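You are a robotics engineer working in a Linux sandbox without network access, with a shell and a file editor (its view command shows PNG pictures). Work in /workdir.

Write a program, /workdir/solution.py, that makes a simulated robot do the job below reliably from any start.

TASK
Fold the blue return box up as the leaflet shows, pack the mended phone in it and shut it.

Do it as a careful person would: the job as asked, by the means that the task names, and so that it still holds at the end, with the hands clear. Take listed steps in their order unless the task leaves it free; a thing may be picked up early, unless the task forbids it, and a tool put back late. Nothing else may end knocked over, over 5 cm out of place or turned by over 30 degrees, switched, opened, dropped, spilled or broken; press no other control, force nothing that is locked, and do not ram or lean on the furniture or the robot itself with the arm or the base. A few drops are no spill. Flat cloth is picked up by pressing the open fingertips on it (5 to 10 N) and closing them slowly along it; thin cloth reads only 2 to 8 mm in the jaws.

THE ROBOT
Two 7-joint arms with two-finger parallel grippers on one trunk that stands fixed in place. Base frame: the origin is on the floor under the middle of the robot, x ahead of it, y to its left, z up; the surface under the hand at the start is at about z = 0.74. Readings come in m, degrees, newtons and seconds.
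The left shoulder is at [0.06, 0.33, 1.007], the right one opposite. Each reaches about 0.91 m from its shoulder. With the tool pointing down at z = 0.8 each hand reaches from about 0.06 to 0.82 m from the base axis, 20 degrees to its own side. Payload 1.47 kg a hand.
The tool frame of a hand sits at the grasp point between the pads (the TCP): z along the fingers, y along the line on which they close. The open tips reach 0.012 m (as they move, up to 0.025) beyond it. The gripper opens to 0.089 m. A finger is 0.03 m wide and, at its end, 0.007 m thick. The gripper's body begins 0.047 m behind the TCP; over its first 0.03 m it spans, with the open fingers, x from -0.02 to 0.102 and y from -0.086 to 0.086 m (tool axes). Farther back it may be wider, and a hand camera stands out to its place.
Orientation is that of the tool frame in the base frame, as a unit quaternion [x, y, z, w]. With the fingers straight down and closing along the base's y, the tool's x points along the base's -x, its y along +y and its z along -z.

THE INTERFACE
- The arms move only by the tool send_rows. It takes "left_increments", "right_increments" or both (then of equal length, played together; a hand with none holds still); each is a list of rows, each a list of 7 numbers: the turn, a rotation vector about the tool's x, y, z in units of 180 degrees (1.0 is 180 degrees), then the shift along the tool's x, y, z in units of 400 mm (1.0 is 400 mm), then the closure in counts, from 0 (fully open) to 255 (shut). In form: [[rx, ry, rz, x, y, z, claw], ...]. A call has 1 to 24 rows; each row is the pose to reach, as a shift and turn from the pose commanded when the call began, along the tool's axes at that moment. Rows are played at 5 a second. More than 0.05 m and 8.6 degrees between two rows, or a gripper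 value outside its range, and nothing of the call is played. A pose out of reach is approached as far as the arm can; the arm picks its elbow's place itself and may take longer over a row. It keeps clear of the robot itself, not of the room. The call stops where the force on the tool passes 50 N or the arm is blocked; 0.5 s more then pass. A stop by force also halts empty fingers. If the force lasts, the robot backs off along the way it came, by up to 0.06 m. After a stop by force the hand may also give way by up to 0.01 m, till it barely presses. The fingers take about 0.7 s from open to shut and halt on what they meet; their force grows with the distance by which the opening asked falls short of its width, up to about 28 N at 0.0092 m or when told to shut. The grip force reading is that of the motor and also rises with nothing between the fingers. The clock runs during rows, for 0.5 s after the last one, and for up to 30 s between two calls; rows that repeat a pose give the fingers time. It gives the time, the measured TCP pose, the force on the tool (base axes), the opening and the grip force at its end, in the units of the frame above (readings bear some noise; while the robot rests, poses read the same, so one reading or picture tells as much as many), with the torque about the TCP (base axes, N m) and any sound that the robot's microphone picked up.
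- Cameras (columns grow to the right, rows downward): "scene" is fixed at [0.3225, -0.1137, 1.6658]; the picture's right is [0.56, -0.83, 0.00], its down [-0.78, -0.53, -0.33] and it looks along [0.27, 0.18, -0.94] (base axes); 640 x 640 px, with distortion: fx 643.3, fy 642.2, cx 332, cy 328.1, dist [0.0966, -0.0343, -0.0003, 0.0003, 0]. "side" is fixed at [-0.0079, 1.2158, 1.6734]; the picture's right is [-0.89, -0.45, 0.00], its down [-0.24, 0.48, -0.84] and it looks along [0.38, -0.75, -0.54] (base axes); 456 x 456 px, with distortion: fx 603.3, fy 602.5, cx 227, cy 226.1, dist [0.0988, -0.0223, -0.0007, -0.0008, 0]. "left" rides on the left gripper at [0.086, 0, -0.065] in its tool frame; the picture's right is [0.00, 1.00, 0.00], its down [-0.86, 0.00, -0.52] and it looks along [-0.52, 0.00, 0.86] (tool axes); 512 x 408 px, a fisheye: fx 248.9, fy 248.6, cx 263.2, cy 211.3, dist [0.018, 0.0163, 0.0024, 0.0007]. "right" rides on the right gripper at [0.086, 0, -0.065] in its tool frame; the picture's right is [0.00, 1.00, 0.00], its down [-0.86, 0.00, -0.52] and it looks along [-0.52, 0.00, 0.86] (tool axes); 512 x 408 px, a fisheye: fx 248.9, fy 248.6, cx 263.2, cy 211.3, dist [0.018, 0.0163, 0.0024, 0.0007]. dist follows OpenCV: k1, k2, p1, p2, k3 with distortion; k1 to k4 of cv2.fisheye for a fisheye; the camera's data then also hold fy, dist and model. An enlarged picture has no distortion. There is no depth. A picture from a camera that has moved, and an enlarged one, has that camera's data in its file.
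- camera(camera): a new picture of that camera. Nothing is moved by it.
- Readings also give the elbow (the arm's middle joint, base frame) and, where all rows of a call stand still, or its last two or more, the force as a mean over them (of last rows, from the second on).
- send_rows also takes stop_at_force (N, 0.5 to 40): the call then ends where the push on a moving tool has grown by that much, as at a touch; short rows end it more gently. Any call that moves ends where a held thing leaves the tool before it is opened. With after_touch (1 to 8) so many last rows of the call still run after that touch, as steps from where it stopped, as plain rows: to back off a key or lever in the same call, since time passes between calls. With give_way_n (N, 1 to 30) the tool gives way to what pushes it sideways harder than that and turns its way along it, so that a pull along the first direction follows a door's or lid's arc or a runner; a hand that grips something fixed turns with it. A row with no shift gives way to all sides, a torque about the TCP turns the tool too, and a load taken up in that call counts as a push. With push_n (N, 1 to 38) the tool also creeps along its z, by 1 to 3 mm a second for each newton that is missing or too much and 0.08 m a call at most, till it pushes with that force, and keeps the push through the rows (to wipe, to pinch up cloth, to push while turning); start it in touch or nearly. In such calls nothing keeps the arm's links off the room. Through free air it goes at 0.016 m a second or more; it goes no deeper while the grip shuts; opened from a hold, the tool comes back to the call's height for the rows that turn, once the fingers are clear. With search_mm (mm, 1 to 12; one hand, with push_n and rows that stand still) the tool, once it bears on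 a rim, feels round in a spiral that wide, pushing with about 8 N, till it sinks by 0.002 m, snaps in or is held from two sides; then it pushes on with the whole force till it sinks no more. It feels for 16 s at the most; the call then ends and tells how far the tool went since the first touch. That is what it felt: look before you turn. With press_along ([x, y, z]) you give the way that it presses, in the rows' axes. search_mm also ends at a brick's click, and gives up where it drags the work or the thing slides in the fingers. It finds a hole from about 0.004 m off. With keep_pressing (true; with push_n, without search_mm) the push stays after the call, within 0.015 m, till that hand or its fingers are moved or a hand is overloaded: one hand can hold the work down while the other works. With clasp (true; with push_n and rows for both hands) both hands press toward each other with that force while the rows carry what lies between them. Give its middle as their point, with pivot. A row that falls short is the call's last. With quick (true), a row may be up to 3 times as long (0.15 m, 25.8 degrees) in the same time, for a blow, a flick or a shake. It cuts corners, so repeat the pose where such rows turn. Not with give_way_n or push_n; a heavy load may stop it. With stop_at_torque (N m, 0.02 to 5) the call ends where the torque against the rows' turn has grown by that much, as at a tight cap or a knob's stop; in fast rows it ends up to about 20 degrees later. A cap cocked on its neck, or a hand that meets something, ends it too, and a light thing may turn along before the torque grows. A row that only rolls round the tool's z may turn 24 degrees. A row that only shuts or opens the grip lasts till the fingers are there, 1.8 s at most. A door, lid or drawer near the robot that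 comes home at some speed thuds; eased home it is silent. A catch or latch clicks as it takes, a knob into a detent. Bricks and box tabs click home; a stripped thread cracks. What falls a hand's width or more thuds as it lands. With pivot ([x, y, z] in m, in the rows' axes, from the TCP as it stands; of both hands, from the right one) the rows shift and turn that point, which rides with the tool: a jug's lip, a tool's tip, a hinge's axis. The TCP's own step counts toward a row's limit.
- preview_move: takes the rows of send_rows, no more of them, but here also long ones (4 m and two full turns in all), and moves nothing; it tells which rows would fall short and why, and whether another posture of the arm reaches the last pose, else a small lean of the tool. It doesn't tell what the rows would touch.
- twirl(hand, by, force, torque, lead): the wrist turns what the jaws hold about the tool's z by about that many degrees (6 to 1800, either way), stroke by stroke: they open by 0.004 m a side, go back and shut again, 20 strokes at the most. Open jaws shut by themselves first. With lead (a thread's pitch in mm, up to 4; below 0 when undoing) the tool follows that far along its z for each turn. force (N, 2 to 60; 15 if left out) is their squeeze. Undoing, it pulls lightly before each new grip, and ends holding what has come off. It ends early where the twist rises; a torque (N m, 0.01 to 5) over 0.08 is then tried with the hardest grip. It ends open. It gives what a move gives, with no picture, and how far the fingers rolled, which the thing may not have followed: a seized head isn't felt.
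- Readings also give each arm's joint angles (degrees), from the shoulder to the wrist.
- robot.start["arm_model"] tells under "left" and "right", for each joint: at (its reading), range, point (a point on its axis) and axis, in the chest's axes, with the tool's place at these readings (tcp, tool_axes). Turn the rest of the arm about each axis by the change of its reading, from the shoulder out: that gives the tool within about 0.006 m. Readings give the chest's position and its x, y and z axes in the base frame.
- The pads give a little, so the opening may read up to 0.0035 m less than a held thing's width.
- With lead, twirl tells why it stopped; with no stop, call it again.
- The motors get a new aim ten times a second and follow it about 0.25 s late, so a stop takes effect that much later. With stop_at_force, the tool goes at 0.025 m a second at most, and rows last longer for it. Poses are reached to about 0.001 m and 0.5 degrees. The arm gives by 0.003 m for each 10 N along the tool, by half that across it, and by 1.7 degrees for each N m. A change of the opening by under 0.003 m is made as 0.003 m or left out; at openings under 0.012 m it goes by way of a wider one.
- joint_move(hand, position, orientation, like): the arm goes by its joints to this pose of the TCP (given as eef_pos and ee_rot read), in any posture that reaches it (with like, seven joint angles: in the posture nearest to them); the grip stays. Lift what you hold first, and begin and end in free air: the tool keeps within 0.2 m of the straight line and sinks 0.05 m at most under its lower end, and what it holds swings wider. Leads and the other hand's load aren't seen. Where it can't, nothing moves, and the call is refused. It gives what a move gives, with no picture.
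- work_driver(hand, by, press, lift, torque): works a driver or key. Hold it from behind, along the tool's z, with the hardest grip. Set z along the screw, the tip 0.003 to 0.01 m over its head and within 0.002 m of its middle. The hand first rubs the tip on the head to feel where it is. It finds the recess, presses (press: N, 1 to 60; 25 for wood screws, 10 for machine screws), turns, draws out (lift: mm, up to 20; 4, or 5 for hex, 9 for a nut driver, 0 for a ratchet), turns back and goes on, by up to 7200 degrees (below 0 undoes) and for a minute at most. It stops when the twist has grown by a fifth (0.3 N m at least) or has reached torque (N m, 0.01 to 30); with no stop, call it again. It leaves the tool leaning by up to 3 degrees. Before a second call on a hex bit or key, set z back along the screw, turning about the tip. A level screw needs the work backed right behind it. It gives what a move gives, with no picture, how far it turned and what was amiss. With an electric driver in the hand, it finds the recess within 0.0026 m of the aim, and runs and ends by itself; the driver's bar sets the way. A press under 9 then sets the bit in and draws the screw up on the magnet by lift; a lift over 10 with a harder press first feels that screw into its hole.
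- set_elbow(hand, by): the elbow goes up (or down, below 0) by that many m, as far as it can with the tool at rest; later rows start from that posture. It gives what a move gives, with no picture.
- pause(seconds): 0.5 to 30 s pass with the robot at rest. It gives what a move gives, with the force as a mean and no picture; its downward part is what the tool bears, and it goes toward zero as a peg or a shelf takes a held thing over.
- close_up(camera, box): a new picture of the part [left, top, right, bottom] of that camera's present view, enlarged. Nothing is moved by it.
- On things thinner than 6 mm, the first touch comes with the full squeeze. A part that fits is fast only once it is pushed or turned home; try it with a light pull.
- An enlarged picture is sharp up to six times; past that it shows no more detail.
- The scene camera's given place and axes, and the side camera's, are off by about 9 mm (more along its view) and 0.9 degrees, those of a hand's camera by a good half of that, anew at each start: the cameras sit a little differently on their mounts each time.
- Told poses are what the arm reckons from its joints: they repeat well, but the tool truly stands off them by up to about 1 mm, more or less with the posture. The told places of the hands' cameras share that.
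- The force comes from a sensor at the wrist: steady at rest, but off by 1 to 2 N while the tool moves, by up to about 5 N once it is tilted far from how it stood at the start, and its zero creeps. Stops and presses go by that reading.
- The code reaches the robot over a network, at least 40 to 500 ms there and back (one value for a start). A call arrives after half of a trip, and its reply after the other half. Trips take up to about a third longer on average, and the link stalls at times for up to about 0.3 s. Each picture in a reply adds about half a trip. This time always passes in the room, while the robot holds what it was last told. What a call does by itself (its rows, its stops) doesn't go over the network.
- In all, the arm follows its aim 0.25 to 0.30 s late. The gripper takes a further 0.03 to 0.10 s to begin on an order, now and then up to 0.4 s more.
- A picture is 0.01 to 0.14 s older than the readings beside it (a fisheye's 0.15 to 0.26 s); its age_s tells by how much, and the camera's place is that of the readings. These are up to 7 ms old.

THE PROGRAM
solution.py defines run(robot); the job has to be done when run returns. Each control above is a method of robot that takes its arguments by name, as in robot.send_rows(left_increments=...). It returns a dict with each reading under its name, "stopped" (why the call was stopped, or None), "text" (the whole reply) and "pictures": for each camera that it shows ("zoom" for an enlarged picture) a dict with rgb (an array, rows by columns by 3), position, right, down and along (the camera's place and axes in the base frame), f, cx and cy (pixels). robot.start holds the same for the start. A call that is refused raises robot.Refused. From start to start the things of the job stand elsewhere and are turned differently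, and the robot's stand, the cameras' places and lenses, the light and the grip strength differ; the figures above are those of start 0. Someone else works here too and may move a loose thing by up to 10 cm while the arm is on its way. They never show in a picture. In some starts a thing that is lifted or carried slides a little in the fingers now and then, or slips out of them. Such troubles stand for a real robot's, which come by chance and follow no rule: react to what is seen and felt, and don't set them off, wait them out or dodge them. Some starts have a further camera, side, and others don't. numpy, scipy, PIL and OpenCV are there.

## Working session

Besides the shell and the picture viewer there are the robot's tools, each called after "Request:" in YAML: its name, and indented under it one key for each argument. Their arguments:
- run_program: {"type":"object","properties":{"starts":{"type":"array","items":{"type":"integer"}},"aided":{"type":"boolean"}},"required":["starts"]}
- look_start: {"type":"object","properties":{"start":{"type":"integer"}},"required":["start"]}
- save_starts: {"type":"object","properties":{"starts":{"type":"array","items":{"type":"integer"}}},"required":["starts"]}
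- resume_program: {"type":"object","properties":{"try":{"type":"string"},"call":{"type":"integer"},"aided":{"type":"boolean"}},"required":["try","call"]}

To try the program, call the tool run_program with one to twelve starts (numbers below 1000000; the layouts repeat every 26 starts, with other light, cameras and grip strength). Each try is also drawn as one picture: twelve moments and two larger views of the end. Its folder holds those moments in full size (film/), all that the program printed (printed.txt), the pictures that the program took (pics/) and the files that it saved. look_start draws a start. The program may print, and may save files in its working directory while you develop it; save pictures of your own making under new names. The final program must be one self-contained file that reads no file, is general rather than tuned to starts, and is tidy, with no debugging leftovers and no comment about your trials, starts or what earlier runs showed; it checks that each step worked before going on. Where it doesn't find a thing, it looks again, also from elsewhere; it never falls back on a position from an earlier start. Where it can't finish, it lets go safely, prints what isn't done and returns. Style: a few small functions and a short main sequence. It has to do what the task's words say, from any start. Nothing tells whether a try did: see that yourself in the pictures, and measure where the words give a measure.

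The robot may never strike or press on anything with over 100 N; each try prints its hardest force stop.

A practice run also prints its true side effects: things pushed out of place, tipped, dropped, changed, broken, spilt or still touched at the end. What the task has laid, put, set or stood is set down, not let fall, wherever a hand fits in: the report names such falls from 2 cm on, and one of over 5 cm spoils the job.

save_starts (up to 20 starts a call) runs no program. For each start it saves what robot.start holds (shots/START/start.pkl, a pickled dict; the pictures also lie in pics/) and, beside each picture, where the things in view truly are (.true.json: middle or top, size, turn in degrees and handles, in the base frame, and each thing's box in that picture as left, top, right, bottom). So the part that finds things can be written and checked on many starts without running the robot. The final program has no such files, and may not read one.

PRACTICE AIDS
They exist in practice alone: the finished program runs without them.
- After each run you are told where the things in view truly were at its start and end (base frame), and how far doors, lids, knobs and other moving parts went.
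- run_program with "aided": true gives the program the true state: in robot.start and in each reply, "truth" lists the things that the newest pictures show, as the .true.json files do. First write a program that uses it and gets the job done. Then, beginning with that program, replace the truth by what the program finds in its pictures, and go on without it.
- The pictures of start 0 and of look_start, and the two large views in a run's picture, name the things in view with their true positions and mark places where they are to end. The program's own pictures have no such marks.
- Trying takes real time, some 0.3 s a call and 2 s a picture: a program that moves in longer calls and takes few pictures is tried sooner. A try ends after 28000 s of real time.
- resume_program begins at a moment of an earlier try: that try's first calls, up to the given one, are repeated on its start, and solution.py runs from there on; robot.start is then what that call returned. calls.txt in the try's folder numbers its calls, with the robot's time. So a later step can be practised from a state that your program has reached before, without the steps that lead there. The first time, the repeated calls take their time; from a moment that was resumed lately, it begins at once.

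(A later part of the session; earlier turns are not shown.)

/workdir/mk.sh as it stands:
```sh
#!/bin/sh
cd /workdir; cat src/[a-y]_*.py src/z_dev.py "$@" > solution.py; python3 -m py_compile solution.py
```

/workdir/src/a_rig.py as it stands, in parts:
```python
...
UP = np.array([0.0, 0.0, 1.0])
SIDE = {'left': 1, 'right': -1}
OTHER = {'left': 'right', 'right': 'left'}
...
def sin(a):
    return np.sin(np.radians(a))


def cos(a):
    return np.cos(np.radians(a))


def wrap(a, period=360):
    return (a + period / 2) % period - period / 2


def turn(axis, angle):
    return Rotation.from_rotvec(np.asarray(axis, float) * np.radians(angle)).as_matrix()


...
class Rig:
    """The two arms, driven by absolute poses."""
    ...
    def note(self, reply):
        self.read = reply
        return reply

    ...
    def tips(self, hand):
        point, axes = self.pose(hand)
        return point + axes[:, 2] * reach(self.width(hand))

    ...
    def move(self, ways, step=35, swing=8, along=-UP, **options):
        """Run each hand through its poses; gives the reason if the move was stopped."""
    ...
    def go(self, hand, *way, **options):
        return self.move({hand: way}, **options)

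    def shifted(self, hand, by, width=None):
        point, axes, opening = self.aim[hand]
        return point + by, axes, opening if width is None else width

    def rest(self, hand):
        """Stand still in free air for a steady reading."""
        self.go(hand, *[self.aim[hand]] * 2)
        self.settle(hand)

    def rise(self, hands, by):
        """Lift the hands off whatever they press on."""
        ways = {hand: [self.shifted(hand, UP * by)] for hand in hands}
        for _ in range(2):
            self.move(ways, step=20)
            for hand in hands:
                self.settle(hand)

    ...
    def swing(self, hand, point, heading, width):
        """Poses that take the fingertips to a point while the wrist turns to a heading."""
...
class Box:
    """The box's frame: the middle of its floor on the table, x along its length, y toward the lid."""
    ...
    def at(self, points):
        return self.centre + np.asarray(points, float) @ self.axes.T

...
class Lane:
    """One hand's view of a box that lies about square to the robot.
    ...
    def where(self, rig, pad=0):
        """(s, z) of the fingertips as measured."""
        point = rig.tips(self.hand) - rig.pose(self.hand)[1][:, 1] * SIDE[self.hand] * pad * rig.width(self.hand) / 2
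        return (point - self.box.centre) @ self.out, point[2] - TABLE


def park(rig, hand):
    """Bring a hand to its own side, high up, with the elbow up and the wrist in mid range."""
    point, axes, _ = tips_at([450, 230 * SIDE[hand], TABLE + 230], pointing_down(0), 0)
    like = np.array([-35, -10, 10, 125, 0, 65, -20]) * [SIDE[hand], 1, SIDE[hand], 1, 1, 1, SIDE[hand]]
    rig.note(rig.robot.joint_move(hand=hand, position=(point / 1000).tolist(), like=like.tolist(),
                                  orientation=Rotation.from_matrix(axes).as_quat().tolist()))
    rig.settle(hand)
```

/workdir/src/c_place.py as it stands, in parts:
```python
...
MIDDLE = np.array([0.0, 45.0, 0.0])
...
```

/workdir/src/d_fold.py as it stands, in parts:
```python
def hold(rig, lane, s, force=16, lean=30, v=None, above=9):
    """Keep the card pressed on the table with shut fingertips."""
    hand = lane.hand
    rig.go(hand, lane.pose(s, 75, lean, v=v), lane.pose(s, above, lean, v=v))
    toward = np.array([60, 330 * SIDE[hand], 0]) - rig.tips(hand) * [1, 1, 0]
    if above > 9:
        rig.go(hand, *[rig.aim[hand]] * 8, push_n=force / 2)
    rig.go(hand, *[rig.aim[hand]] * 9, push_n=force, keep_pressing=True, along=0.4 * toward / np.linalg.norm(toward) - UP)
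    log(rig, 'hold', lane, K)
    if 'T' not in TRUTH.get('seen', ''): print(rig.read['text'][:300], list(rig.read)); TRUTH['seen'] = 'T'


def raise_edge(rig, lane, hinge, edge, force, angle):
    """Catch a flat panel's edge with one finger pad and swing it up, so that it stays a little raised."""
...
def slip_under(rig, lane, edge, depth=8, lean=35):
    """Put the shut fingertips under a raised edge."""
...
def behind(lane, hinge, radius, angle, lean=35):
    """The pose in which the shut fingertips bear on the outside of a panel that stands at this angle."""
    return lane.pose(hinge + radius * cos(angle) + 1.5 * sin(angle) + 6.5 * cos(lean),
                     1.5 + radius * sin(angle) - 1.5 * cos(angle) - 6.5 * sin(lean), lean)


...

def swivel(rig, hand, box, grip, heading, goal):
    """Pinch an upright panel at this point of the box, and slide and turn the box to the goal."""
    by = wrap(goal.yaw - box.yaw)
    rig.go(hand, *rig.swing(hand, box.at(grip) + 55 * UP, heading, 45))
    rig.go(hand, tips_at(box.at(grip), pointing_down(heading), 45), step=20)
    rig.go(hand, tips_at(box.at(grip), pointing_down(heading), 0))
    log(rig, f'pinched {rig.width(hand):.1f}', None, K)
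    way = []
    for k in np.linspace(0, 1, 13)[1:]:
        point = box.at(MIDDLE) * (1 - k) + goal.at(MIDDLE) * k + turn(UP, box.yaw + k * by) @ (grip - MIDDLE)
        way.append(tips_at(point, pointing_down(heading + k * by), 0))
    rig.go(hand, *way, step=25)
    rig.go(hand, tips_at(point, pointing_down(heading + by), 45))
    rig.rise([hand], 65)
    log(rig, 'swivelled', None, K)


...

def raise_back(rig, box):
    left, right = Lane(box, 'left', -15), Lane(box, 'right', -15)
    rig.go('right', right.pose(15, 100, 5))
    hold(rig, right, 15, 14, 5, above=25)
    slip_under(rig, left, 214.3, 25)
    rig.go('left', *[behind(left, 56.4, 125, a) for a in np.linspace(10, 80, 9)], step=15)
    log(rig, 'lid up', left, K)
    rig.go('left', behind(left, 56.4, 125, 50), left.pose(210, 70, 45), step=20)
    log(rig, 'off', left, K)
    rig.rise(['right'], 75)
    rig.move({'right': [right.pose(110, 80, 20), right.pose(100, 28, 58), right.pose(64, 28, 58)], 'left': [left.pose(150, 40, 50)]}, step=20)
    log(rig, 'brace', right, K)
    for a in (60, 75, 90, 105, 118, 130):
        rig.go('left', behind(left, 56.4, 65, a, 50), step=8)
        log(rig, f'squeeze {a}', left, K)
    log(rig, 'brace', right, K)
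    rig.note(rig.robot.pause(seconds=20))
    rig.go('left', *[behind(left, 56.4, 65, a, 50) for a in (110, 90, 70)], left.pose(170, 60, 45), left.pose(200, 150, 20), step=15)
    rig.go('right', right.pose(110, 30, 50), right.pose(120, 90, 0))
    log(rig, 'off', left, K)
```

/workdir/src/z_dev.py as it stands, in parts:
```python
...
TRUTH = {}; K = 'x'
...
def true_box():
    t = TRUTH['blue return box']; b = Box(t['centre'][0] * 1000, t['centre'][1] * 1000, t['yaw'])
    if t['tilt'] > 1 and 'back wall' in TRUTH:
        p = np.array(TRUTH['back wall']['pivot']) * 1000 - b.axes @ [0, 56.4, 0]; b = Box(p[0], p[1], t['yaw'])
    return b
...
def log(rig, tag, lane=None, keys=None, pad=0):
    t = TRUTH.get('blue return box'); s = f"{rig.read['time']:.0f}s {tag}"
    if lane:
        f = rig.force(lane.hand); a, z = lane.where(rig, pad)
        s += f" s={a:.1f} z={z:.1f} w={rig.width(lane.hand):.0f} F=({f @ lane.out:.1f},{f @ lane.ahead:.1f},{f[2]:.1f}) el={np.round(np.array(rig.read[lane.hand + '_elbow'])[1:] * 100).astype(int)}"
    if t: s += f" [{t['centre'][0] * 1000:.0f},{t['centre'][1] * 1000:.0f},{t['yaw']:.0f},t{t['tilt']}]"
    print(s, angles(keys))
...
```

```bash
cd /workdir; head -38 runs/030_start6/printed.txt | cut -c1-700
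```

```text
17s hold s=16.6 z=2.9 w=0 F=(-0.5,0.2,17.2) el=[-19 116] [458,104,-96,t0] llw=0 rlw=0
time: 16.9
left_eef_pos: [0.6498, 0.2428, 0.8439]
left_ee_rot: [0.983, -0.054, -0.01, 0.174]
left_ft_force: [0.0, 0.3, 0.0]
left_mean force: [0.04, 0.34, 0.11]
left_torque: [-0.04, 0.0, 0.0]
left_gripper_width: 0.0
left_finger_force: 22.1
left_joint angles: [-22.1, 36.5, 29.7, 94.2, 3.6, 54.4, -5.6] ['stopped', 'text', 'time', 'left_eef_pos', 'left_ee_rot', 'left_ft_force', 'left_mean force', 'left_torque', 'left_gripper_width', 'left_finger_force', 'left_joint angles', 'left_elbow', 'right_eef_pos', 'right_ee_rot', 'right_ft_force', 'right_mean force', 'right_still pressing with', 'right_torque', 'right_gripper_width', 'right_finger_force', 'right_joint angles', 'right_elbow', "right joints allow a turn about the tool's z of", 'chest position', 'chest axes', 'truth', 'pictures']
22s table -1.0 s=136.0 z=0.7 w=45 F=(-0.2,-0.9,2.8) el=[ 34 119] [458,104,-96,t0] llw=0 rlw=0
24s edge 124.5 s=126.5 z=0.9 w=45 F=(2.8,-0.5,3.7) el=[ 33 119] [458,104,-96,t0] llw=0 rlw=0
26s edge 121.0 s=126.3 z=0.9 w=46 F=(5.0,-0.7,3.7) el=[ 33 119] [458,104,-96,t0] llw=0 rlw=0
27s edge 118.6 s=126.2 z=0.7 w=46 F=(7.5,0.7,3.6) el=[ 33 119] [458,104,-96,t0] llw=0 rlw=0
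32s lifted s=107.4 z=32.1 w=45 F=(0.1,-0.1,0.0) el=[ 40 119] [458,104,-96,t0] llw=15 rlw=0
36s rest s=145.9 z=6.1 w=0 F=(0.3,0.1,0.5) el=[ 44 116] [458,104,-96,t0] llw=15 rlw=0
40s over s=66.6 z=15.5 w=0 F=(1.9,0.2,3.0) el=[ 41 117] [458,103,-96,t0] llw=148 rlw=0
53s off s=140.7 z=74.6 w=0 F=(0.7,-0.1,0.3) el=[ 42 120] [458,103,-96,t0] llw=88 rlw=0
62s hold s=15.4 z=3.0 w=0 F=(0.7,-0.4,17.9) el=[ 34 119] [456,102,-96,t0] llw=88 rlw=0
67s table -1.0 s=135.6 z=0.9 w=45 F=(0.7,-0.2,3.2) el=[-21 118] [456,102,-96,t0] llw=88 rlw=0
69s edge 124.5 s=128.5 z=0.9 w=46 F=(4.9,-0.6,4.5) el=[-20 118] [456,102,-96,t0] llw=88 rlw=0
70s edge 121.9 s=128.4 z=0.9 w=47 F=(8.4,-2.4,5.7) el=[-20 117] [456,102,-96,t0] llw=88 rlw=0
75s lifted s=113.8 z=31.1 w=46 F=(4.8,-0.7,1.9) el=[-26 121] [456,103,-96,t0] llw=88 rlw=49
80s rest s=146.9 z=6.8 w=0 F=(0.3,0.3,0.3) el=[-30 120] [456,103,-96,t0] llw=88 rlw=20
84s over s=68.0 z=15.1 w=0 F=(1.3,1.3,2.6) el=[-26 119] [456,102,-96,t0] llw=88 rlw=150
98s off s=142.5 z=75.2 w=0 F=(-0.2,-0.0,0.1) el=[-29 123] [456,102,-96,t0] llw=88 rlw=89
106s pinched 2.8 [453,103,-96,t0] llw=90 rlw=89
114s swivelled [492,44,0,t0] llw=88 rlw=89
122s hold s=83.6 z=2.8 w=0 F=(0.1,-1.5,22.2) el=[ 29 128] [492,44,0,t0] fw=-0 bw=0 l=0 tf=0
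127s table -1.0 s=112.6 z=0.6 w=45 F=(0.3,-0.8,3.8) el=[-25 126] [492,44,0,t0] fw=-0 bw=0 l=0 tf=0
128s edge 101.5 s=104.6 z=0.8 w=46 F=(4.6,-0.4,5.0) el=[-25 126] [492,44,0,t0] fw=-0 bw=0 l=0 tf=0
130s edge 99.6 s=104.3 z=0.7 w=46 F=(6.3,-1.1,5.9) el=[-25 126] [492,44,0,t0] fw=-0 bw=0 l=0 tf=0
131s edge 98.8 s=104.4 z=0.7 w=47 F=(7.5,-1.1,6.3) el=[-25 126] [492,44,0,t0] fw=-0 bw=0 l=0 tf=0
136s lifted s=58.6 z=113.0 w=46 F=(5.4,0.1,2.8) el=[-29 129] [492,60,0,t42] fw=5 bw=42 l=1 tf=0
141s rest s=122.6 z=6.7 w=0 F=(0.2,0.0,0.1) el=[-30 127] [492,45,0,t10] fw=1 bw=10 l=1 tf=0
151s hold s=-6.0 z=5.4 w=0 F=(-0.2,1.4,13.7) el=[ 29 126] [489,49,0,t1] fw=30 bw=14 l=-0 tf=0
154s over s=39.8 z=28.8 w=0 F=(4.5,-2.2,3.4) el=[-28 126] [489,50,0,t0] fw=118 bw=13 l=-0 tf=0
177s off s=119.7 z=80.2 w=0 F=(0.4,-0.2,0.2) el=[-30 129] [489,50,0,t0] fw=70 bw=13 l=-0 tf=0
```

```bash
cd /workdir; awk '$2>203 && $2<220' runs/030_start6/calls.txt; python3 - <<'EOF'
s=open('/workdir/src/d_fold.py').read()
s=s.replace("""    if 'T' not in TRUTH.get('seen', ''): print(rig.read['text'][:300], list(rig.read)); TRUTH['seen'] = 'T'\n""","")
old=s[s.index("def raise_back"):]
new='''def raise_back(rig, box):
    left, right = Lane(box, 'left', -15), Lane(box, 'right', -15)
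    rig.go('right', right.pose(15, 100, 15))
    hold(rig, right, 18, 20, 15, above=25)
    left = Lane(true_box(), 'left', -15)
    slip_under(rig, left, 214.3, 25)
    rig.go('left', *[behind(left, 56.4, 125, a) for a in np.linspace(10, 88, 9)], step=15)
    log(rig, 'lid up', left, K)
    left = Lane(true_box(), 'left', -15)
    rig.go('left', behind(left, 56.4, 40, 88, 48), step=12)
    log(rig, 'down', left, K)
    for a in (100, 110, 120, 130):
        rig.go('left', behind(left, 56.4, 38, a, 48), step=8)
        log(rig, f'push {a}', left, K)
    log(rig, 'holder', right, K)
    rig.note(rig.robot.pause(seconds=20))
    rig.go('left', *[behind(left, 56.4, 38, a, 48) for a in (110, 90)], left.pose(110, 35, 48), left.pose(210, 50, 45), left.pose(240, 120, 20), step=15)
    log(rig, 'off', left, K)
    rig.rise(['right'], 75)


'''
s=s.replace(old,new)
s=s.replace("def swivel(rig, hand, box, grip, heading, goal):","def swivel(rig, hand, box, grip, heading, goal, about=MIDDLE):")
s=s.replace("point = box.at(MIDDLE) * (1 - k) + goal.at(MIDDLE) * k + turn(UP, box.yaw + k * by) @ (grip - MIDDLE)","point = box.at(about) * (1 - k) + goal.at(about) * k + turn(UP, box.yaw + k * by) @ (grip - about)")
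open('/workdir/src/d_fold.py','w').write(s)
EOF
cat > src/e_sides.py <<'EOF'
def fold_ear(rig, lane, end):
    """Sweep an ear in past square; end is +1 for the front wall's ear and -1 for the back wall's."""
    def pose(s, inward, z=12):
        return lane.pose(s, z, 35, v=end * (56.4 - inward))

    rig.go(lane.hand, pose(175, -45, 70), pose(150, -45, 25), pose(123, -42), step=25)
    rig.go(lane.hand, *[pose(*p) for p in ((123, -5), (120, 10), (113, 25), (101, 38), (85, 40), (76, 38))], step=10)
    log(rig, 'ear', lane, K)
    rig.go(lane.hand, pose(110, 42), pose(145, 45, 20), pose(175, 45, 70), step=20)
    log(rig, 'off', lane, K)


def roll_wall(rig, lane):
    """Stand the outer wall up, roll the inner wall over the ears and pinch it home."""
    hand = lane.hand

    def finger(fold, radius, lean, width):
        lead = 1.5 + 6.5 * max(cos(fold + lean), 0)
        return lane.pose(98.3 - 7 * sin(fold / 2) - radius * sin(fold) + lead * cos(fold),
                         49.4 + 7 * cos(fold / 2) + radius * cos(fold) + lead * sin(fold), lean, width, -1)

    rig.go(hand, *[behind(lane, 98.3, 85, a) for a in np.linspace(20, 90, 8)], step=12)
    log(rig, 'up', lane, K)
    for fold, radius, lean, width in ((10, 30, 30, 25), (35, 30, 25, 50), (65, 30, 20, 50), (90, 30, 20, 50), (105, 30, 15, 40), (120, 32, 10, 36),
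                                      (135, 35, 5, 32), (150, 36, 0, 26), (165, 36, 0, 18)):
        rig.go(hand, finger(fold, radius, lean, width), step=8)
        log(rig, f'roll {fold}', lane, K, -1)
    rig.go(hand, *[lane.pose(95, 15, 0, 0)] * 3)
    log(rig, 'pinch', lane, K)
    rig.go(hand, lane.pose(95, 15, 0, 35))
    rig.rise([hand], 70)
    log(rig, 'free', lane, K)


EOF
cat > dev/w2.py <<'EOF'
def run(robot):
    global K
    rig = Rig(robot); K = 'fw bw l tf'
    raise_back(rig, true_box())
    box = true_box()
    swivel(rig, 'right', box, np.array([-35, -62, 18]), wrap(box.yaw, 90), Box(500, 30, 90), np.zeros(3))
    box = true_box(); rig.go('right', *rig.swing('right', box.at((-60, -20, 130)), 0, 0))
    log(rig, 'turned')
    for hand in ('right',):
        K = 'fw bw ' + ('lfe lbe low lwt liw' if hand == 'right' else 'rfe rbe row rwt riw')
        W, H = Lane(box, hand), Lane(box, OTHER[hand])
        rig.move({hand: [W.pose(175, 120, 20)], H.hand: [H.pose(200, 130, 15, v=20), H.pose(20, 110, 15)]})
        hold(rig, H, 15, 18, 15)
        W = Lane(true_box(), hand)
        fold_ear(rig, W, 1); fold_ear(rig, W, -1)
        W = Lane(true_box(), hand)
        raise_edge(rig, W, 98.3, 201.5, 5, 40)
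        slip_under(rig, W, 201.5, 15)
        roll_wall(rig, Lane(true_box(), hand))
        rig.rise([H.hand], 90)
    log(rig, 'end')
EOF
./mk.sh dev/w2.py
```

```text
85 203.2 s send_rows
86 205.8 s send_rows
87 208.5 s send_rows
88 210.2 s send_rows
89 211.0 s send_rows
90 213.0 s send_rows
91 214.3 s send_rows
92 216.6 s send_rows
93 219.0 s send_rows
```

Request:
resume_program:
  try: "030_start6"
  call: 89
  aided: true

```text
start 6: the program ran to its end; ended at 341 s after 61 calls; force stops 1, the hardest at 50 N; side effects: none; picture: runs/031_start6/film.png
truly, at the start (base frame, m): blue return box middle [0.458, 0.104, 0.741], turned -96.0 degrees; mended phone middle [0.56, -0.242, 0.748], turned 41.0 degrees; blue return box inside top [0.462, 0.104, 0.743], turned -96.0 degrees; blue return box left inner wall middle [0.475, 0.28, 0.741], turned to 0.0 degrees (shut 90.0, open 0.0); blue return box left wall top middle [0.473, 0.253, 0.741], turned to 0.0 degrees (shut 90.0, open 0.0); blue return box left outer wall middle [0.47, 0.226, 0.741], turned to 0.0 degrees (shut 90.0, open 0.0); blue return box left back ear middle [0.548, 0.215, 0.741], turned to 0.0 degrees (shut 90.0, open 0.0); blue return box right inner wall middle [0.44, -0.072, 0.741], turned to 0.0 degrees (shut 90.0, open 0.0); blue return box left front ear middle [0.391, 0.231, 0.741], turned to -0.0 degrees (shut 90.0, open 0.0); blue return box left lid wing middle [0.629, 0.192, 0.741], turned to 0.0 degrees (shut 90.0, open 0.0); blue return box right wall top middle [0.443, -0.045, 0.741], turned to 0.0 degrees (shut 90.0, open 0.0); blue return box right outer wall middle [0.445, -0.018, 0.741], turned to 0.0 degrees (shut 90.0, open 0.0);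 blue return box back wall middle [0.538, 0.096, 0.741], turned to -0.0 degrees (shut 90.0, open 0.0); blue return box right front ear middle [0.367, -0.007, 0.741], turned to -0.0 degrees (shut 90.0, open 0.0); blue return box right back ear middle [0.525, -0.022, 0.741], turned to 0.0 degrees (shut 90.0, open 0.0); blue return box front wall middle [0.378, 0.112, 0.741], turned to 0.0 degrees (shut 90.0, open 0.0)
truly, at the end (base frame, m): blue return box middle [0.508, 0.039, 0.741], turned 96.0 degrees; mended phone middle [0.563, -0.216, 0.748], turned 41.0 degrees; blue return box inside top [0.504, 0.039, 0.743], turned 96.0 degrees; blue return box left front ear middle [0.564, -0.063, 0.771], turned to 60.9 degrees (shut 90.0, open 0.0); blue return box left outer wall middle [0.52, -0.083, 0.742], turned to 0.4 degrees (shut 90.0, open 0.0); blue return box front wall middle [0.574, 0.046, 0.763], turned to 67.0 degrees (shut 90.0, open 0.0); blue return box left wall top middle [0.523, -0.11, 0.742], turned to -0.3 degrees (shut 90.0, open 0.0); blue return box back wall middle [0.429, 0.031, 0.75], turned to 20.4 degrees (shut 90.0, open 0.0); blue return box left back ear middle [0.442, -0.087, 0.749], turned to -1.2 degrees (shut 90.0, open 0.0); blue return box left inner wall middle [0.526, -0.137, 0.742], turned to -0.4 degrees (shut 90.0, open 0.0); blue return box right front ear middle [0.562, 0.164, 0.762], turned to 0.1 degrees (shut 90.0, open 0.0); blue return box right outer wall middle [0.496, 0.161, 0.742], turned to 0.9 degrees (shut 90.0, open 0.0); blue return box left lid wing middle [0.369, -0.063, 0.794], turned to 87.3 degrees (shut 90.0, open 0.0); blue return box right back ear middle [0.419, 0.15, 0.75], turned to 0.2 degrees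 (shut 90.0, open 0.0); blue return box lid middle [0.356, 0.024, 0.777], turned to -0.6 degrees (shut 90.0, open 0.0); blue return box right lid wing middle [0.351, 0.111, 0.794], turned to 88.9 degrees (shut 90.0, open 0.0)
truly, parts that move: blue return box left inner wall turns from 90 (shut) to 0 (open) degrees: 0 at the start, -0.6 to 0 on the way, -0.4 at the end; blue return box left wall top turns from 90 (shut) to 0 (open) degrees: 0 at the start, -0.4 to 0 on the way, -0.3 at the end; blue return box left outer wall turns from 90 (shut) to 0 (open) degrees: 0 at the start, 0 to 1.7 on the way, 0.4 at the end; blue return box left back ear turns from 90 (shut) to 0 (open) degrees: 0 at the start, -1.3 to 0.4 on the way, -1.2 at the end; blue return box right inner wall turns from 90 (shut) to 0 (open) degrees: 0 at the start, 0 to 0 on the way, -0 at the end; blue return box left front ear turns from 90 (shut) to 0 (open) degrees: -0 at the start, -0 to 134.9 on the way, 60.9 at the end; blue return box left lid wing turns from 90 (shut) to 0 (open) degrees: 0 at the start, 0 to 147.7 on the way, 87.3 at the end; blue return box right wall top turns from 90 (shut) to 0 (open) degrees: 0 at the start, 0 to 0 on the way, -0 at the end
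=67 lbe=-1 low=0 lwt=-0 liw=-0
298s off s=175.6 z=69.3 w=0 F=(0.0,-0.1,0.7) el=[-32 129] [512,40,95,t0] fw=69 bw=20 lfe=67 lbe=-1 low=0 lwt=-0 liw=-0
303s table -1.0 s=209.5 z=0.9 w=46 F=(0.4,-1.3,3.6) el=[-28 125] [512,40,95,t0] fw=69 bw=20 lfe=67 lbe=-1 low=0 lwt=-0 liw=-0
304s edge 199.0 s=200.7 z=0.7 w=46 F=(2.9,-0.5,4.1) el=[-28 125] [512,39,96,t0] fw=69 bw=20 lfe=67 lbe=-1 low=0 lwt=-0 liw=-0
306s edge 196.8 s=200.4 z=0.7 w=46 F=(4.8,-0.2,4.6) el=[-28 125] [512,39,96,t0] fw=69 bw=20 lfe=67 lbe=-1 low=0 lwt=-0 liw=-0
307s edge 195.9 s=200.2 z=0.7 w=46 F=(6.1,-0.8,5.0) el=[-28 125] [512,39,96,t0] fw=69 bw=20 lfe=67 lbe=-1 low=0 lwt=-0 liw=-0
312s lifted s=172.7 z=67.1 w=45 F=(0.1,-0.3,0.4) el=[-31 127] [512,39,95,t0] fw=69 bw=20 lfe=67 lbe=-1 low=1 lwt=-0 liw=-1
316s rest s=220.9 z=17.6 w=0 F=(1.7,-6.0,23.6) el=[-35 125] [511,39,95,t0] fw=69 bw=20 lfe=67 lbe=-1 low=1 lwt=-0 liw=-1
322s up s=105.6 z=82.4 w=0 F=(0.1,-0.4,0.1) el=[-32 127] [511,39,96,t0] fw=69 bw=20 lfe=67 lbe=-1 low=0 lwt=-0 liw=-0
323s roll 10 s=99.4 z=87.0 w=25 F=(0.2,-0.6,0.1) el=[-31 127] [511,39,96,t0] fw=69 bw=20 lfe=67 lbe=-1 low=0 lwt=-0 liw=-0
324s roll 35 s=82.7 z=82.7 w=50 F=(0.1,-0.5,0.7) el=[-30 127] [511,39,96,t0] fw=69 bw=20 lfe=67 lbe=-1 low=0 lwt=-0 liw=-0
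325s roll 65 s=68.4 z=69.4 w=50 F=(0.1,-0.4,0.2) el=[-29 126] [511,39,96,t0] fw=69 bw=20 lfe=67 lbe=-1 low=0 lwt=-0 liw=-0
326s roll 90 s=63.6 z=55.5 w=50 F=(-0.2,0.0,0.2) el=[-29 126] [511,39,96,t0] fw=69 bw=20 lfe=67 lbe=-1 low=0 lwt=-0 liw=-0
328s roll 105 s=63.9 z=47.0 w=40 F=(-0.0,-0.4,0.2) el=[-27 125] [511,39,96,t0] fw=69 bw=20 lfe=67 lbe=-1 low=0 lwt=-0 liw=-0
329s roll 120 s=63.7 z=38.0 w=36 F=(0.2,-0.1,0.1) el=[-26 125] [511,39,96,t0] fw=69 bw=20 lfe=67 lbe=-1 low=0 lwt=-0 liw=-0
330s roll 135 s=66.3 z=28.4 w=32 F=(-0.2,-0.3,0.1) el=[-25 125] [511,39,96,t0] fw=69 bw=20 lfe=67 lbe=-1 low=0 lwt=-0 liw=-0
332s roll 150 s=72.3 z=20.6 w=26 F=(-0.1,0.0,0.1) el=[-24 124] [511,39,96,t0] fw=69 bw=20 lfe=67 lbe=-1 low=0 lwt=-0 liw=-0
333s roll 165 s=81.5 z=15.0 w=18 F=(-0.5,-0.2,0.2) el=[-24 124] [511,39,96,t0] fw=69 bw=20 lfe=67 lbe=-1 low=0 lwt=-0 liw=-0
334s pinch s=95.6 z=14.4 w=0 F=(-0.3,-0.5,0.2) el=[-24 124] [511,39,96,t0] fw=69 bw=20 lfe=67 lbe=-1 low=0 lwt=-0 liw=-0
338s free s=95.8 z=85.4 w=35 F=(-0.3,-0.5,0.5) el=[-26 126] [511,39,96,t0] fw=67 bw=20 lfe=61 lbe=-1 low=0 lwt=-0 liw=-0
341s end [508,39,96,t0] bw=20 fw=67 l=-1 lbe=-1 lfe=61 liw=-0 llw=87 low=0 lwt=-0 rbe=0 rfe=0 riw=-0 rlw=89 row=1 rwt=-0 tf=60
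```

```bash
cd /workdir; head -16 runs/031_start6/printed.txt | cut -c1-200
```

```text
219s hold s=16.9 z=2.6 w=0 F=(2.8,-3.4,22.6) el=[-25 124] [486,47,0,t0] fw=70 bw=13 l=0 tf=60
222s rest s=232.4 z=6.2 w=0 F=(0.7,0.4,0.5) el=[ 35 127] [486,47,0,t0] fw=70 bw=13 l=0 tf=60
  STOP stopped in row 6 (right hand): the force on the tool passed its limit at 50 N (the readings are from
228s lid up s=67.7 z=121.5 w=0 F=(2.0,0.9,0.5) el=[ 32 130] [488,37,0,t0] fw=70 bw=77 l=10 tf=61
230s down s=63.6 z=35.5 w=0 F=(2.1,0.2,0.5) el=[ 32 127] [490,24,-1,t0] fw=70 bw=72 l=5 tf=60
231s push 100 s=57.6 z=33.3 w=0 F=(3.4,1.1,0.1) el=[ 32 127] [490,21,-1,t0] fw=70 bw=74 l=3 tf=60
232s push 110 s=51.2 z=32.9 w=0 F=(3.3,1.4,1.3) el=[ 32 126] [490,15,-2,t0] fw=70 bw=75 l=3 tf=60
233s push 120 s=45.3 z=32.9 w=0 F=(6.2,-0.1,8.9) el=[ 32 126] [491,9,-2,t0] fw=70 bw=75 l=2 tf=60
234s push 130 s=37.9 z=25.2 w=0 F=(2.7,0.2,0.5) el=[ 32 126] [491,2,-3,t0] fw=70 bw=74 l=4 tf=60
234s holder s=18.1 z=3.7 w=0 F=(1.0,-0.2,3.4) el=[-25 124] [491,2,-3,t0] fw=70 bw=74 l=4 tf=60
259s off s=240.1 z=119.4 w=0 F=(0.1,0.3,0.1) el=[ 33 130] [491,2,-3,t0] fw=70 bw=37 l=1 tf=60
265s pinched 2.8 [491,-2,-3,t0] fw=89 bw=35 l=0 tf=60
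273s swivelled [502,32,90,t0] fw=70 bw=35 l=0 tf=60
276s turned [502,32,90,t0] bw=35 fw=70 l=0 lbe=0 lfe=0 liw=-0 llw=87 low=0 lwt=-0 rbe=0 rfe=0 riw=-0 rlw=89 row=0 rwt=0 tf=60
282s hold s=16.2 z=2.6 w=0 F=(0.9,-2.0,19.6) el=[ 28 125] [502,32,90,t0] fw=70 bw=35 lfe=0 lbe=0 low=0 lwt=-0 liw=-0
288s ear s=76.2 z=11.3 w=0 F=(1.2,-0.3,0.5) el=[-30 124] [502,32,90,t0] fw=70 bw=35 lfe=135 lbe=0 low=0 lwt=-0 liw=-0
```

```bash
cd /workdir; cat > dev/h1.py <<'EOF'
def run(robot):
    global K
    rig = Rig(robot); K = 'low lwt liw'
    for h in SIDE: park(rig, h)
    rig.go('left', Lane(true_box(), 'left').pose(215, 40, 6))
    quiet = globals()['log']; globals()['log'] = lambda *a: None
    for lean, force, keep in ((15, 22, 1), (15, 12, 1), (35, 22, 1), (35, 12, 1), (0, 12, 1), (15, 22, 0), (25, 16, 0)):
        box = true_box(); W, H = Lane(box, 'left'), Lane(box, 'right')
        if keep: hold(rig, H, 15, force, lean)
        else:
            rig.go('right', H.pose(15, 30, lean), H.pose(15, 9, lean)); rig.rest('right')
            toward = np.array([60, -330, 0]) - rig.tips('right') * [1, 1, 0]; al = 0.4 * toward / np.linalg.norm(toward) - UP
            rig.go('right', *[rig.shifted('right', al * (5.5 + force / 2.2))] * 3, step=4)
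        F = []
        for i in range(3):
            rig.go('left', *[rig.aim['left']] * 2); F.append(round(rig.force('right')[2], 1))
        box = true_box(); W = Lane(box, 'left'); y0 = box.centre[1]
        P = lambda s, z: W.pose(s, z, 6, 45, 1)
        rig.go('left', P(210, 20), P(210, 7)); rig.rest('left'); rig.go('left', P(210, 0.3)); out = []
        for pre in (2, 5, 8, 11, 14):
            rig.go('left', *[P(201.5 - pre, 0.3)] * 3, step=3)
            f = rig.force('left'); out.append(f"{f @ W.out:.1f}/{f[2]:.0f}@{W.where(rig, 1)[0]:.1f}(h{rig.force('right')[2]:.0f})")
        print(lean, force, keep, F, rig.force('right'), *out)
        rig.go('left', P(215, 1), P(215, 30)); rig.rise(['right'], 30)
    globals()['log'] = quiet
    box = true_box(); W, H = Lane(box, 'left'), Lane(box, 'right'); hold(rig, H, 15, 12, 25)
    box = true_box(); W = Lane(box, 'left')
    for lean, z0, step in ((6, -1, 10), (6, -1, 2), (10, -0.5, 2), (0, -1.5, 2)):
        P = lambda s, z: W.pose(s, z, lean, 45 if lean else 88, 1)
        rig.go('left', P(210, 20), P(210, 7)); rig.rest('left'); rig.go('left', P(210, z0)); rig.go('left', *[P(196, z0)] * 3, step=3); log(rig, f'lean {lean}', W, K, 1)
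        for z in (4, 8, 16): rig.go('left', P(196 - z * z / 206, z), step=step); log(rig, f' z {z}', W, K, 1)
        rig.go('left', P(215, 16))
EOF
./mk.sh dev/h1.py
```

```text
(no output)
```

Request:
run_program:
  starts: [6]
  aided: true

```text
start 6: the program ran to its end; ended at 202 s after 151 calls; force stops 1, the hardest at 50 N; side effects: return box is still touched; picture: runs/032_start6/film.png
truly, at the start (base frame, m): blue return box middle [0.458, 0.104, 0.741], turned -96.0 degrees; mended phone middle [0.56, -0.242, 0.748], turned 41.0 degrees; blue return box inside top [0.462, 0.104, 0.743], turned -96.0 degrees; blue return box left inner wall middle [0.475, 0.28, 0.741], turned to 0.0 degrees (shut 90.0, open 0.0); blue return box left wall top middle [0.473, 0.253, 0.741], turned to 0.0 degrees (shut 90.0, open 0.0); blue return box left outer wall middle [0.47, 0.226, 0.741], turned to 0.0 degrees (shut 90.0, open 0.0); blue return box left back ear middle [0.548, 0.215, 0.741], turned to 0.0 degrees (shut 90.0, open 0.0); blue return box right inner wall middle [0.44, -0.072, 0.741], turned to 0.0 degrees (shut 90.0, open 0.0); blue return box left front ear middle [0.391, 0.231, 0.741], turned to -0.0 degrees (shut 90.0, open 0.0); blue return box left lid wing middle [0.629, 0.192, 0.741], turned to 0.0 degrees (shut 90.0, open 0.0); blue return box right wall top middle [0.443, -0.045, 0.741], turned to 0.0 degrees (shut 90.0, open 0.0); blue return box right outer wall middle [0.445, -0.018, 0.741], turned to 0.0 degrees (shut 90.0, open 0.0); blue return box back wall middle [0.538, 0.096, 0.741], turned to -0.0 degrees (shut 90.0, open 0.0); blue return box right front ear middle [0.367, -0.007, 0.741],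 turned to -0.0 degrees (shut 90.0, open 0.0); blue return box right back ear middle [0.525, -0.022, 0.741], turned to 0.0 degrees (shut 90.0, open 0.0); blue return box front wall middle [0.378, 0.112, 0.741], turned to 0.0 degrees (shut 90.0, open 0.0)
truly, at the end (base frame, m): blue return box middle [0.452, 0.083, 0.741], turned -95.0 degrees; mended phone middle [0.56, -0.242, 0.748], turned 41.0 degrees; blue return box inside top [0.456, 0.082, 0.743], turned -95.0 degrees; blue return box left inner wall middle [0.468, 0.258, 0.742], turned to 0.8 degrees (shut 90.0, open 0.0); blue return box left wall top middle [0.466, 0.232, 0.742], turned to 0.6 degrees (shut 90.0, open 0.0); blue return box left outer wall middle [0.463, 0.204, 0.741], turned to 0.0 degrees (shut 90.0, open 0.0); blue return box front wall middle [0.372, 0.09, 0.742], turned to 0.3 degrees (shut 90.0, open 0.0); blue return box back wall middle [0.532, 0.075, 0.741], turned to 0.0 degrees (shut 90.0, open 0.0); blue return box right outer wall middle [0.441, -0.039, 0.742], turned to 0.3 degrees (shut 90.0, open 0.0); blue return box left back ear middle [0.542, 0.194, 0.742], turned to 0.0 degrees (shut 90.0, open 0.0); blue return box left front ear middle [0.384, 0.209, 0.742], turned to 0.0 degrees (shut 90.0, open 0.0); blue return box right front ear middle [0.362, -0.029, 0.742], turned to 0.0 degrees (shut 90.0, open 0.0); blue return box right wall top middle [0.438, -0.067, 0.742], turned to -0.0 degrees (shut 90.0, open 0.0); blue return box right back ear middle [0.52, -0.044, 0.742], turned to 0.0 degrees (shut 90.0, open 0.0); blue return box right inner wall middle [0.436, -0.093, 0.742], turned to -0.0 degrees (shut 90.0, open 0.0); blue return box lid middle [0.611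, 0.068, 0.742], turned to -0.0 degrees (shut 90.0, open 0.0)
truly, parts that move: blue return box left inner wall turns from 90 (shut) to 0 (open) degrees: 0 at the start, 0 to 4.3 on the way, 0.8 at the end; blue return box left wall top turns from 90 (shut) to 0 (open) degrees: 0 at the start, 0 to 4.9 on the way, 0.6 at the end; blue return box left outer wall turns from 90 (shut) to 0 (open) degrees: 0 at the start, 0 to 6 on the way, 0 at the end; blue return box left back ear turns from 90 (shut) to 0 (open) degrees: 0 at the start, 0 to 0 on the way, 0 at the end; blue return box right inner wall turns from 90 (shut) to 0 (open) degrees: 0 at the start, 0 to 0 on the way, -0 at the end; blue return box left front ear turns from 90 (shut) to 0 (open) degrees: -0 at the start, -0 to -0 on the way, 0 at the end; blue return box left lid wing turns from 90 (shut) to 0 (open) degrees: 0 at the start, 0 to 0 on the way, 0 at the end; blue return box right wall top turns from 90 (shut) to 0 (open) degrees: 0 at the start, 0 to 0 on the way, -0 at the end
6), np.float64(25.6), np.float64(25.5)] [-0.5 -1.6  3.4] 1.6/2@200.8(h26) 4.3/2@198.9(h26) 7.0/2@198.9(h26) 11.9/1@198.6(h26) -0.2/2@195.6(h3)
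35 12 1 [np.float64(13.1), np.float64(13.0), np.float64(13.0)] [-3.  -5.3 15.8] 1.3/2@200.2(h13) 3.7/3@198.8(h13) 7.4/1@198.6(h13) 9.1/1@196.5(h15) 10.4/0@194.5(h16)
0 12 1 [np.float64(13.0), np.float64(12.8), np.float64(12.8)] [-2.7 -4.3 14.9] 0.9/2@200.3(h13) 3.4/1@198.6(h13) 6.8/0@197.8(h14) 8.8/0@196.0(h14) 10.0/1@194.0(h15)
15 22 0 [np.float64(13.1), np.float64(13.2), np.float64(13.1)] [-1.9 -5.1 15.3] 0.5/0@200.3(h13) 3.2/0@198.6(h13) 7.5/0@198.3(h13) 9.1/0@196.2(h15) 12.2/0@195.8(h15)
25 16 0 [np.float64(10.3), np.float64(10.4), np.float64(10.4)] [-1.6 -5.1 12.3] 0.5/0@199.3(h10) 3.6/1@198.5(h10) 6.8/0@197.9(h11) 8.4/0@195.9(h12) 9.3/0@194.0(h12)
162s hold s=17.9 z=2.7 w=0 F=(2.6,-1.3,14.2) el=[-24 124] [452,83,-96,t0] low=0 lwt=0 liw=0
168s lean 6 s=198.3 z=0.7 w=46 F=(4.1,-0.3,4.6) el=[ 35 128] [452,83,-96,t0] low=0 lwt=0 liw=0
168s  z 4 s=198.1 z=4.2 w=46 F=(4.0,1.9,-0.2) el=[ 35 128] [452,83,-96,t0] low=2 lwt=1 liw=0
169s  z 8 s=197.6 z=8.5 w=46 F=(3.8,1.8,0.0) el=[ 35 128] [452,83,-96,t0] low=3 lwt=2 liw=2
170s  z 16 s=196.8 z=16.4 w=46 F=(3.2,1.8,-0.1) el=[ 34 129] [452,83,-96,t0] low=6 lwt=4 liw=3
176s lean 6 s=198.3 z=0.9 w=46 F=(3.3,-0.3,4.7) el=[ 35 128] [452,83,-96,t0] low=0 lwt=1 liw=1
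177s  z 4 s=198.1 z=4.2 w=46 F=(3.0,2.0,0.2) el=[ 35 128] [452,83,-96,t0] low=2 lwt=1 liw=1
179s  z 8 s=197.8 z=8.1 w=46 F=(3.0,0.6,0.0) el=[ 35 128] [452,83,-95,t0] low=3 lwt=2 liw=1
180s  z 16 s=197.0 z=16.0 w=46 F=(3.2,0.7,-0.5) el=[ 34 129] [452,83,-95,t0] low=6 lwt=4 liw=3
186s lean 10 s=198.1 z=1.1 w=46 F=(3.7,-0.7,5.2) el=[ 36 128] [452,83,-95,t0] low=0 lwt=1 liw=1
188s  z 4 s=197.8 z=3.6 w=46 F=(4.5,2.0,0.1) el=[ 35 128] [452,83,-95,t0] low=1 lwt=1 liw=1
189s  z 8 s=197.6 z=7.1 w=46 F=(4.6,1.6,0.3) el=[ 35 128] [452,83,-95,t0] low=3 lwt=2 liw=1
190s  z 16 s=196.8 z=14.9 w=46 F=(4.1,0.2,0.1) el=[ 35 128] [452,83,-95,t0] low=5 lwt=4 liw=4
197s lean 0 s=199.3 z=0.6 w=89 F=(3.9,0.4,4.9) el=[ 34 127] [452,83,-95,t0] low=0 lwt=1 liw=1
  STOP stopped in row 3 (left hand): the held thing left the tool; the commanded pose is now the measured o
199s  z 4 s=198.5 z=3.6 w=86 F=(1.7,0.1,0.4) el=[ 34 128] [452,83,-95,t0] low=1 lwt=2 liw=1
200s  z 8 s=197.9 z=8.5 w=87 F=(5.7,2.3,0.3) el=[ 34 128] [452,83,-95,t0] low=3 lwt=2 liw=2
202s  z 16 s=196.6 z=16.0 w=87 F=(5.3,1.5,0.2) el=[ 34 128] [452,83,-95,t0] low=5 lwt=5 liw=4
```

```bash
cd /workdir; head -5 runs/032_start6/printed.txt | sed 's/np.float64//g'| cut -c1-300
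```

```text
15 22 1 [(25.6), (25.5), (25.6)] [-2.2 -3.5 26.1] 2.0/2@200.5(h25) 4.2/2@198.8(h25) 7.6/2@198.9(h26) 12.6/2@198.6(h26) 14.3/1@197.9(h26)
15 12 1 [(14.1), (14.3), (14.3)] [-2.6 -4.5 15.2] 1.5/3@199.4(h14) 5.2/2@198.7(h14) 8.2/0@198.3(h14) 9.0/2@196.1(h15) 11.0/0@195.2(h15)
  STOP stopped in row 3 (right hand): the force on the tool passed its limit at 50 N (the readings are from
35 22 1 [(25.6), (25.6), (25.5)] [-0.5 -1.6  3.4] 1.6/2@200.8(h26) 4.3/2@198.9(h26) 7.0/2@198.9(h26) 11.9/1@198.6(h26) -0.2/2@195.6(h3)
35 12 1 [(13.1), (13.0), (13.0)] [-3.  -5.3 15.8] 1.3/2@200.2(h13) 3.7/3@198.8(h13) 7.4/1@198.6(h13) 9.1/1@196.5(h15) 10.4/0@194.5(h16)
```

```bash
cd /workdir; python3 - <<'EOF'
s=open('/workdir/src/d_fold.py').read()
old=s[s.index("def raise_back"):]
new='''def raise_back(rig, box):
    left, right = Lane(box, 'left', -15), Lane(box, 'right', -15)
    rig.go('right', right.pose(15, 100, 15))
    hold(rig, right, 16, 17, 15, above=25)
    left = Lane(true_box(), 'left', -15)
    rig.go('left', left.pose(245, 60, 50), left.pose(235, 20, 57), left.pose(205, 20, 57), step=20)
    log(rig, 'under', left, K)
    for part in ((15, 20, 25), (32, 40, 50), (60, 70, 80, 88)):
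        rig.go('left', *[behind(left, 56.4, np.interp(a, [30, 88], [146, 110]), a, np.interp(a, [30, 88], [57, 48])) for a in part], step=15)
        log(rig, 'lid up', left, K)
    left = Lane(true_box(), 'left', -15)
    rig.go('left', behind(left, 56.4, 42, 88, 48), step=12)
    log(rig, 'down', left, K)
    for a in (100, 110, 120, 130):
        rig.go('left', behind(left, 56.4, 40, a, 48), step=8)
        log(rig, f'push {a}', left, K)
    log(rig, 'holder', right, K)
    rig.note(rig.robot.pause(seconds=20))
    rig.go('left', *[behind(left, 56.4, 38, a, 48) for a in (110, 90)], left.pose(110, 35, 48), left.pose(210, 50, 45), left.pose(240, 120, 20), step=15)
    log(rig, 'off', left, K)
    rig.rise(['right'], 75)


'''
s=s.replace(old,new)
open('/workdir/src/d_fold.py','w').write(s)
EOF
sed -i 's/Box(500, 30, 90)/Box(480, 75, 90)/; s/hold(rig, H, 15, 18, 15)/hold(rig, H, 15, 13, 15)/' dev/w2.py; ./mk.sh dev/w2.py
```

```text
(no output)
```

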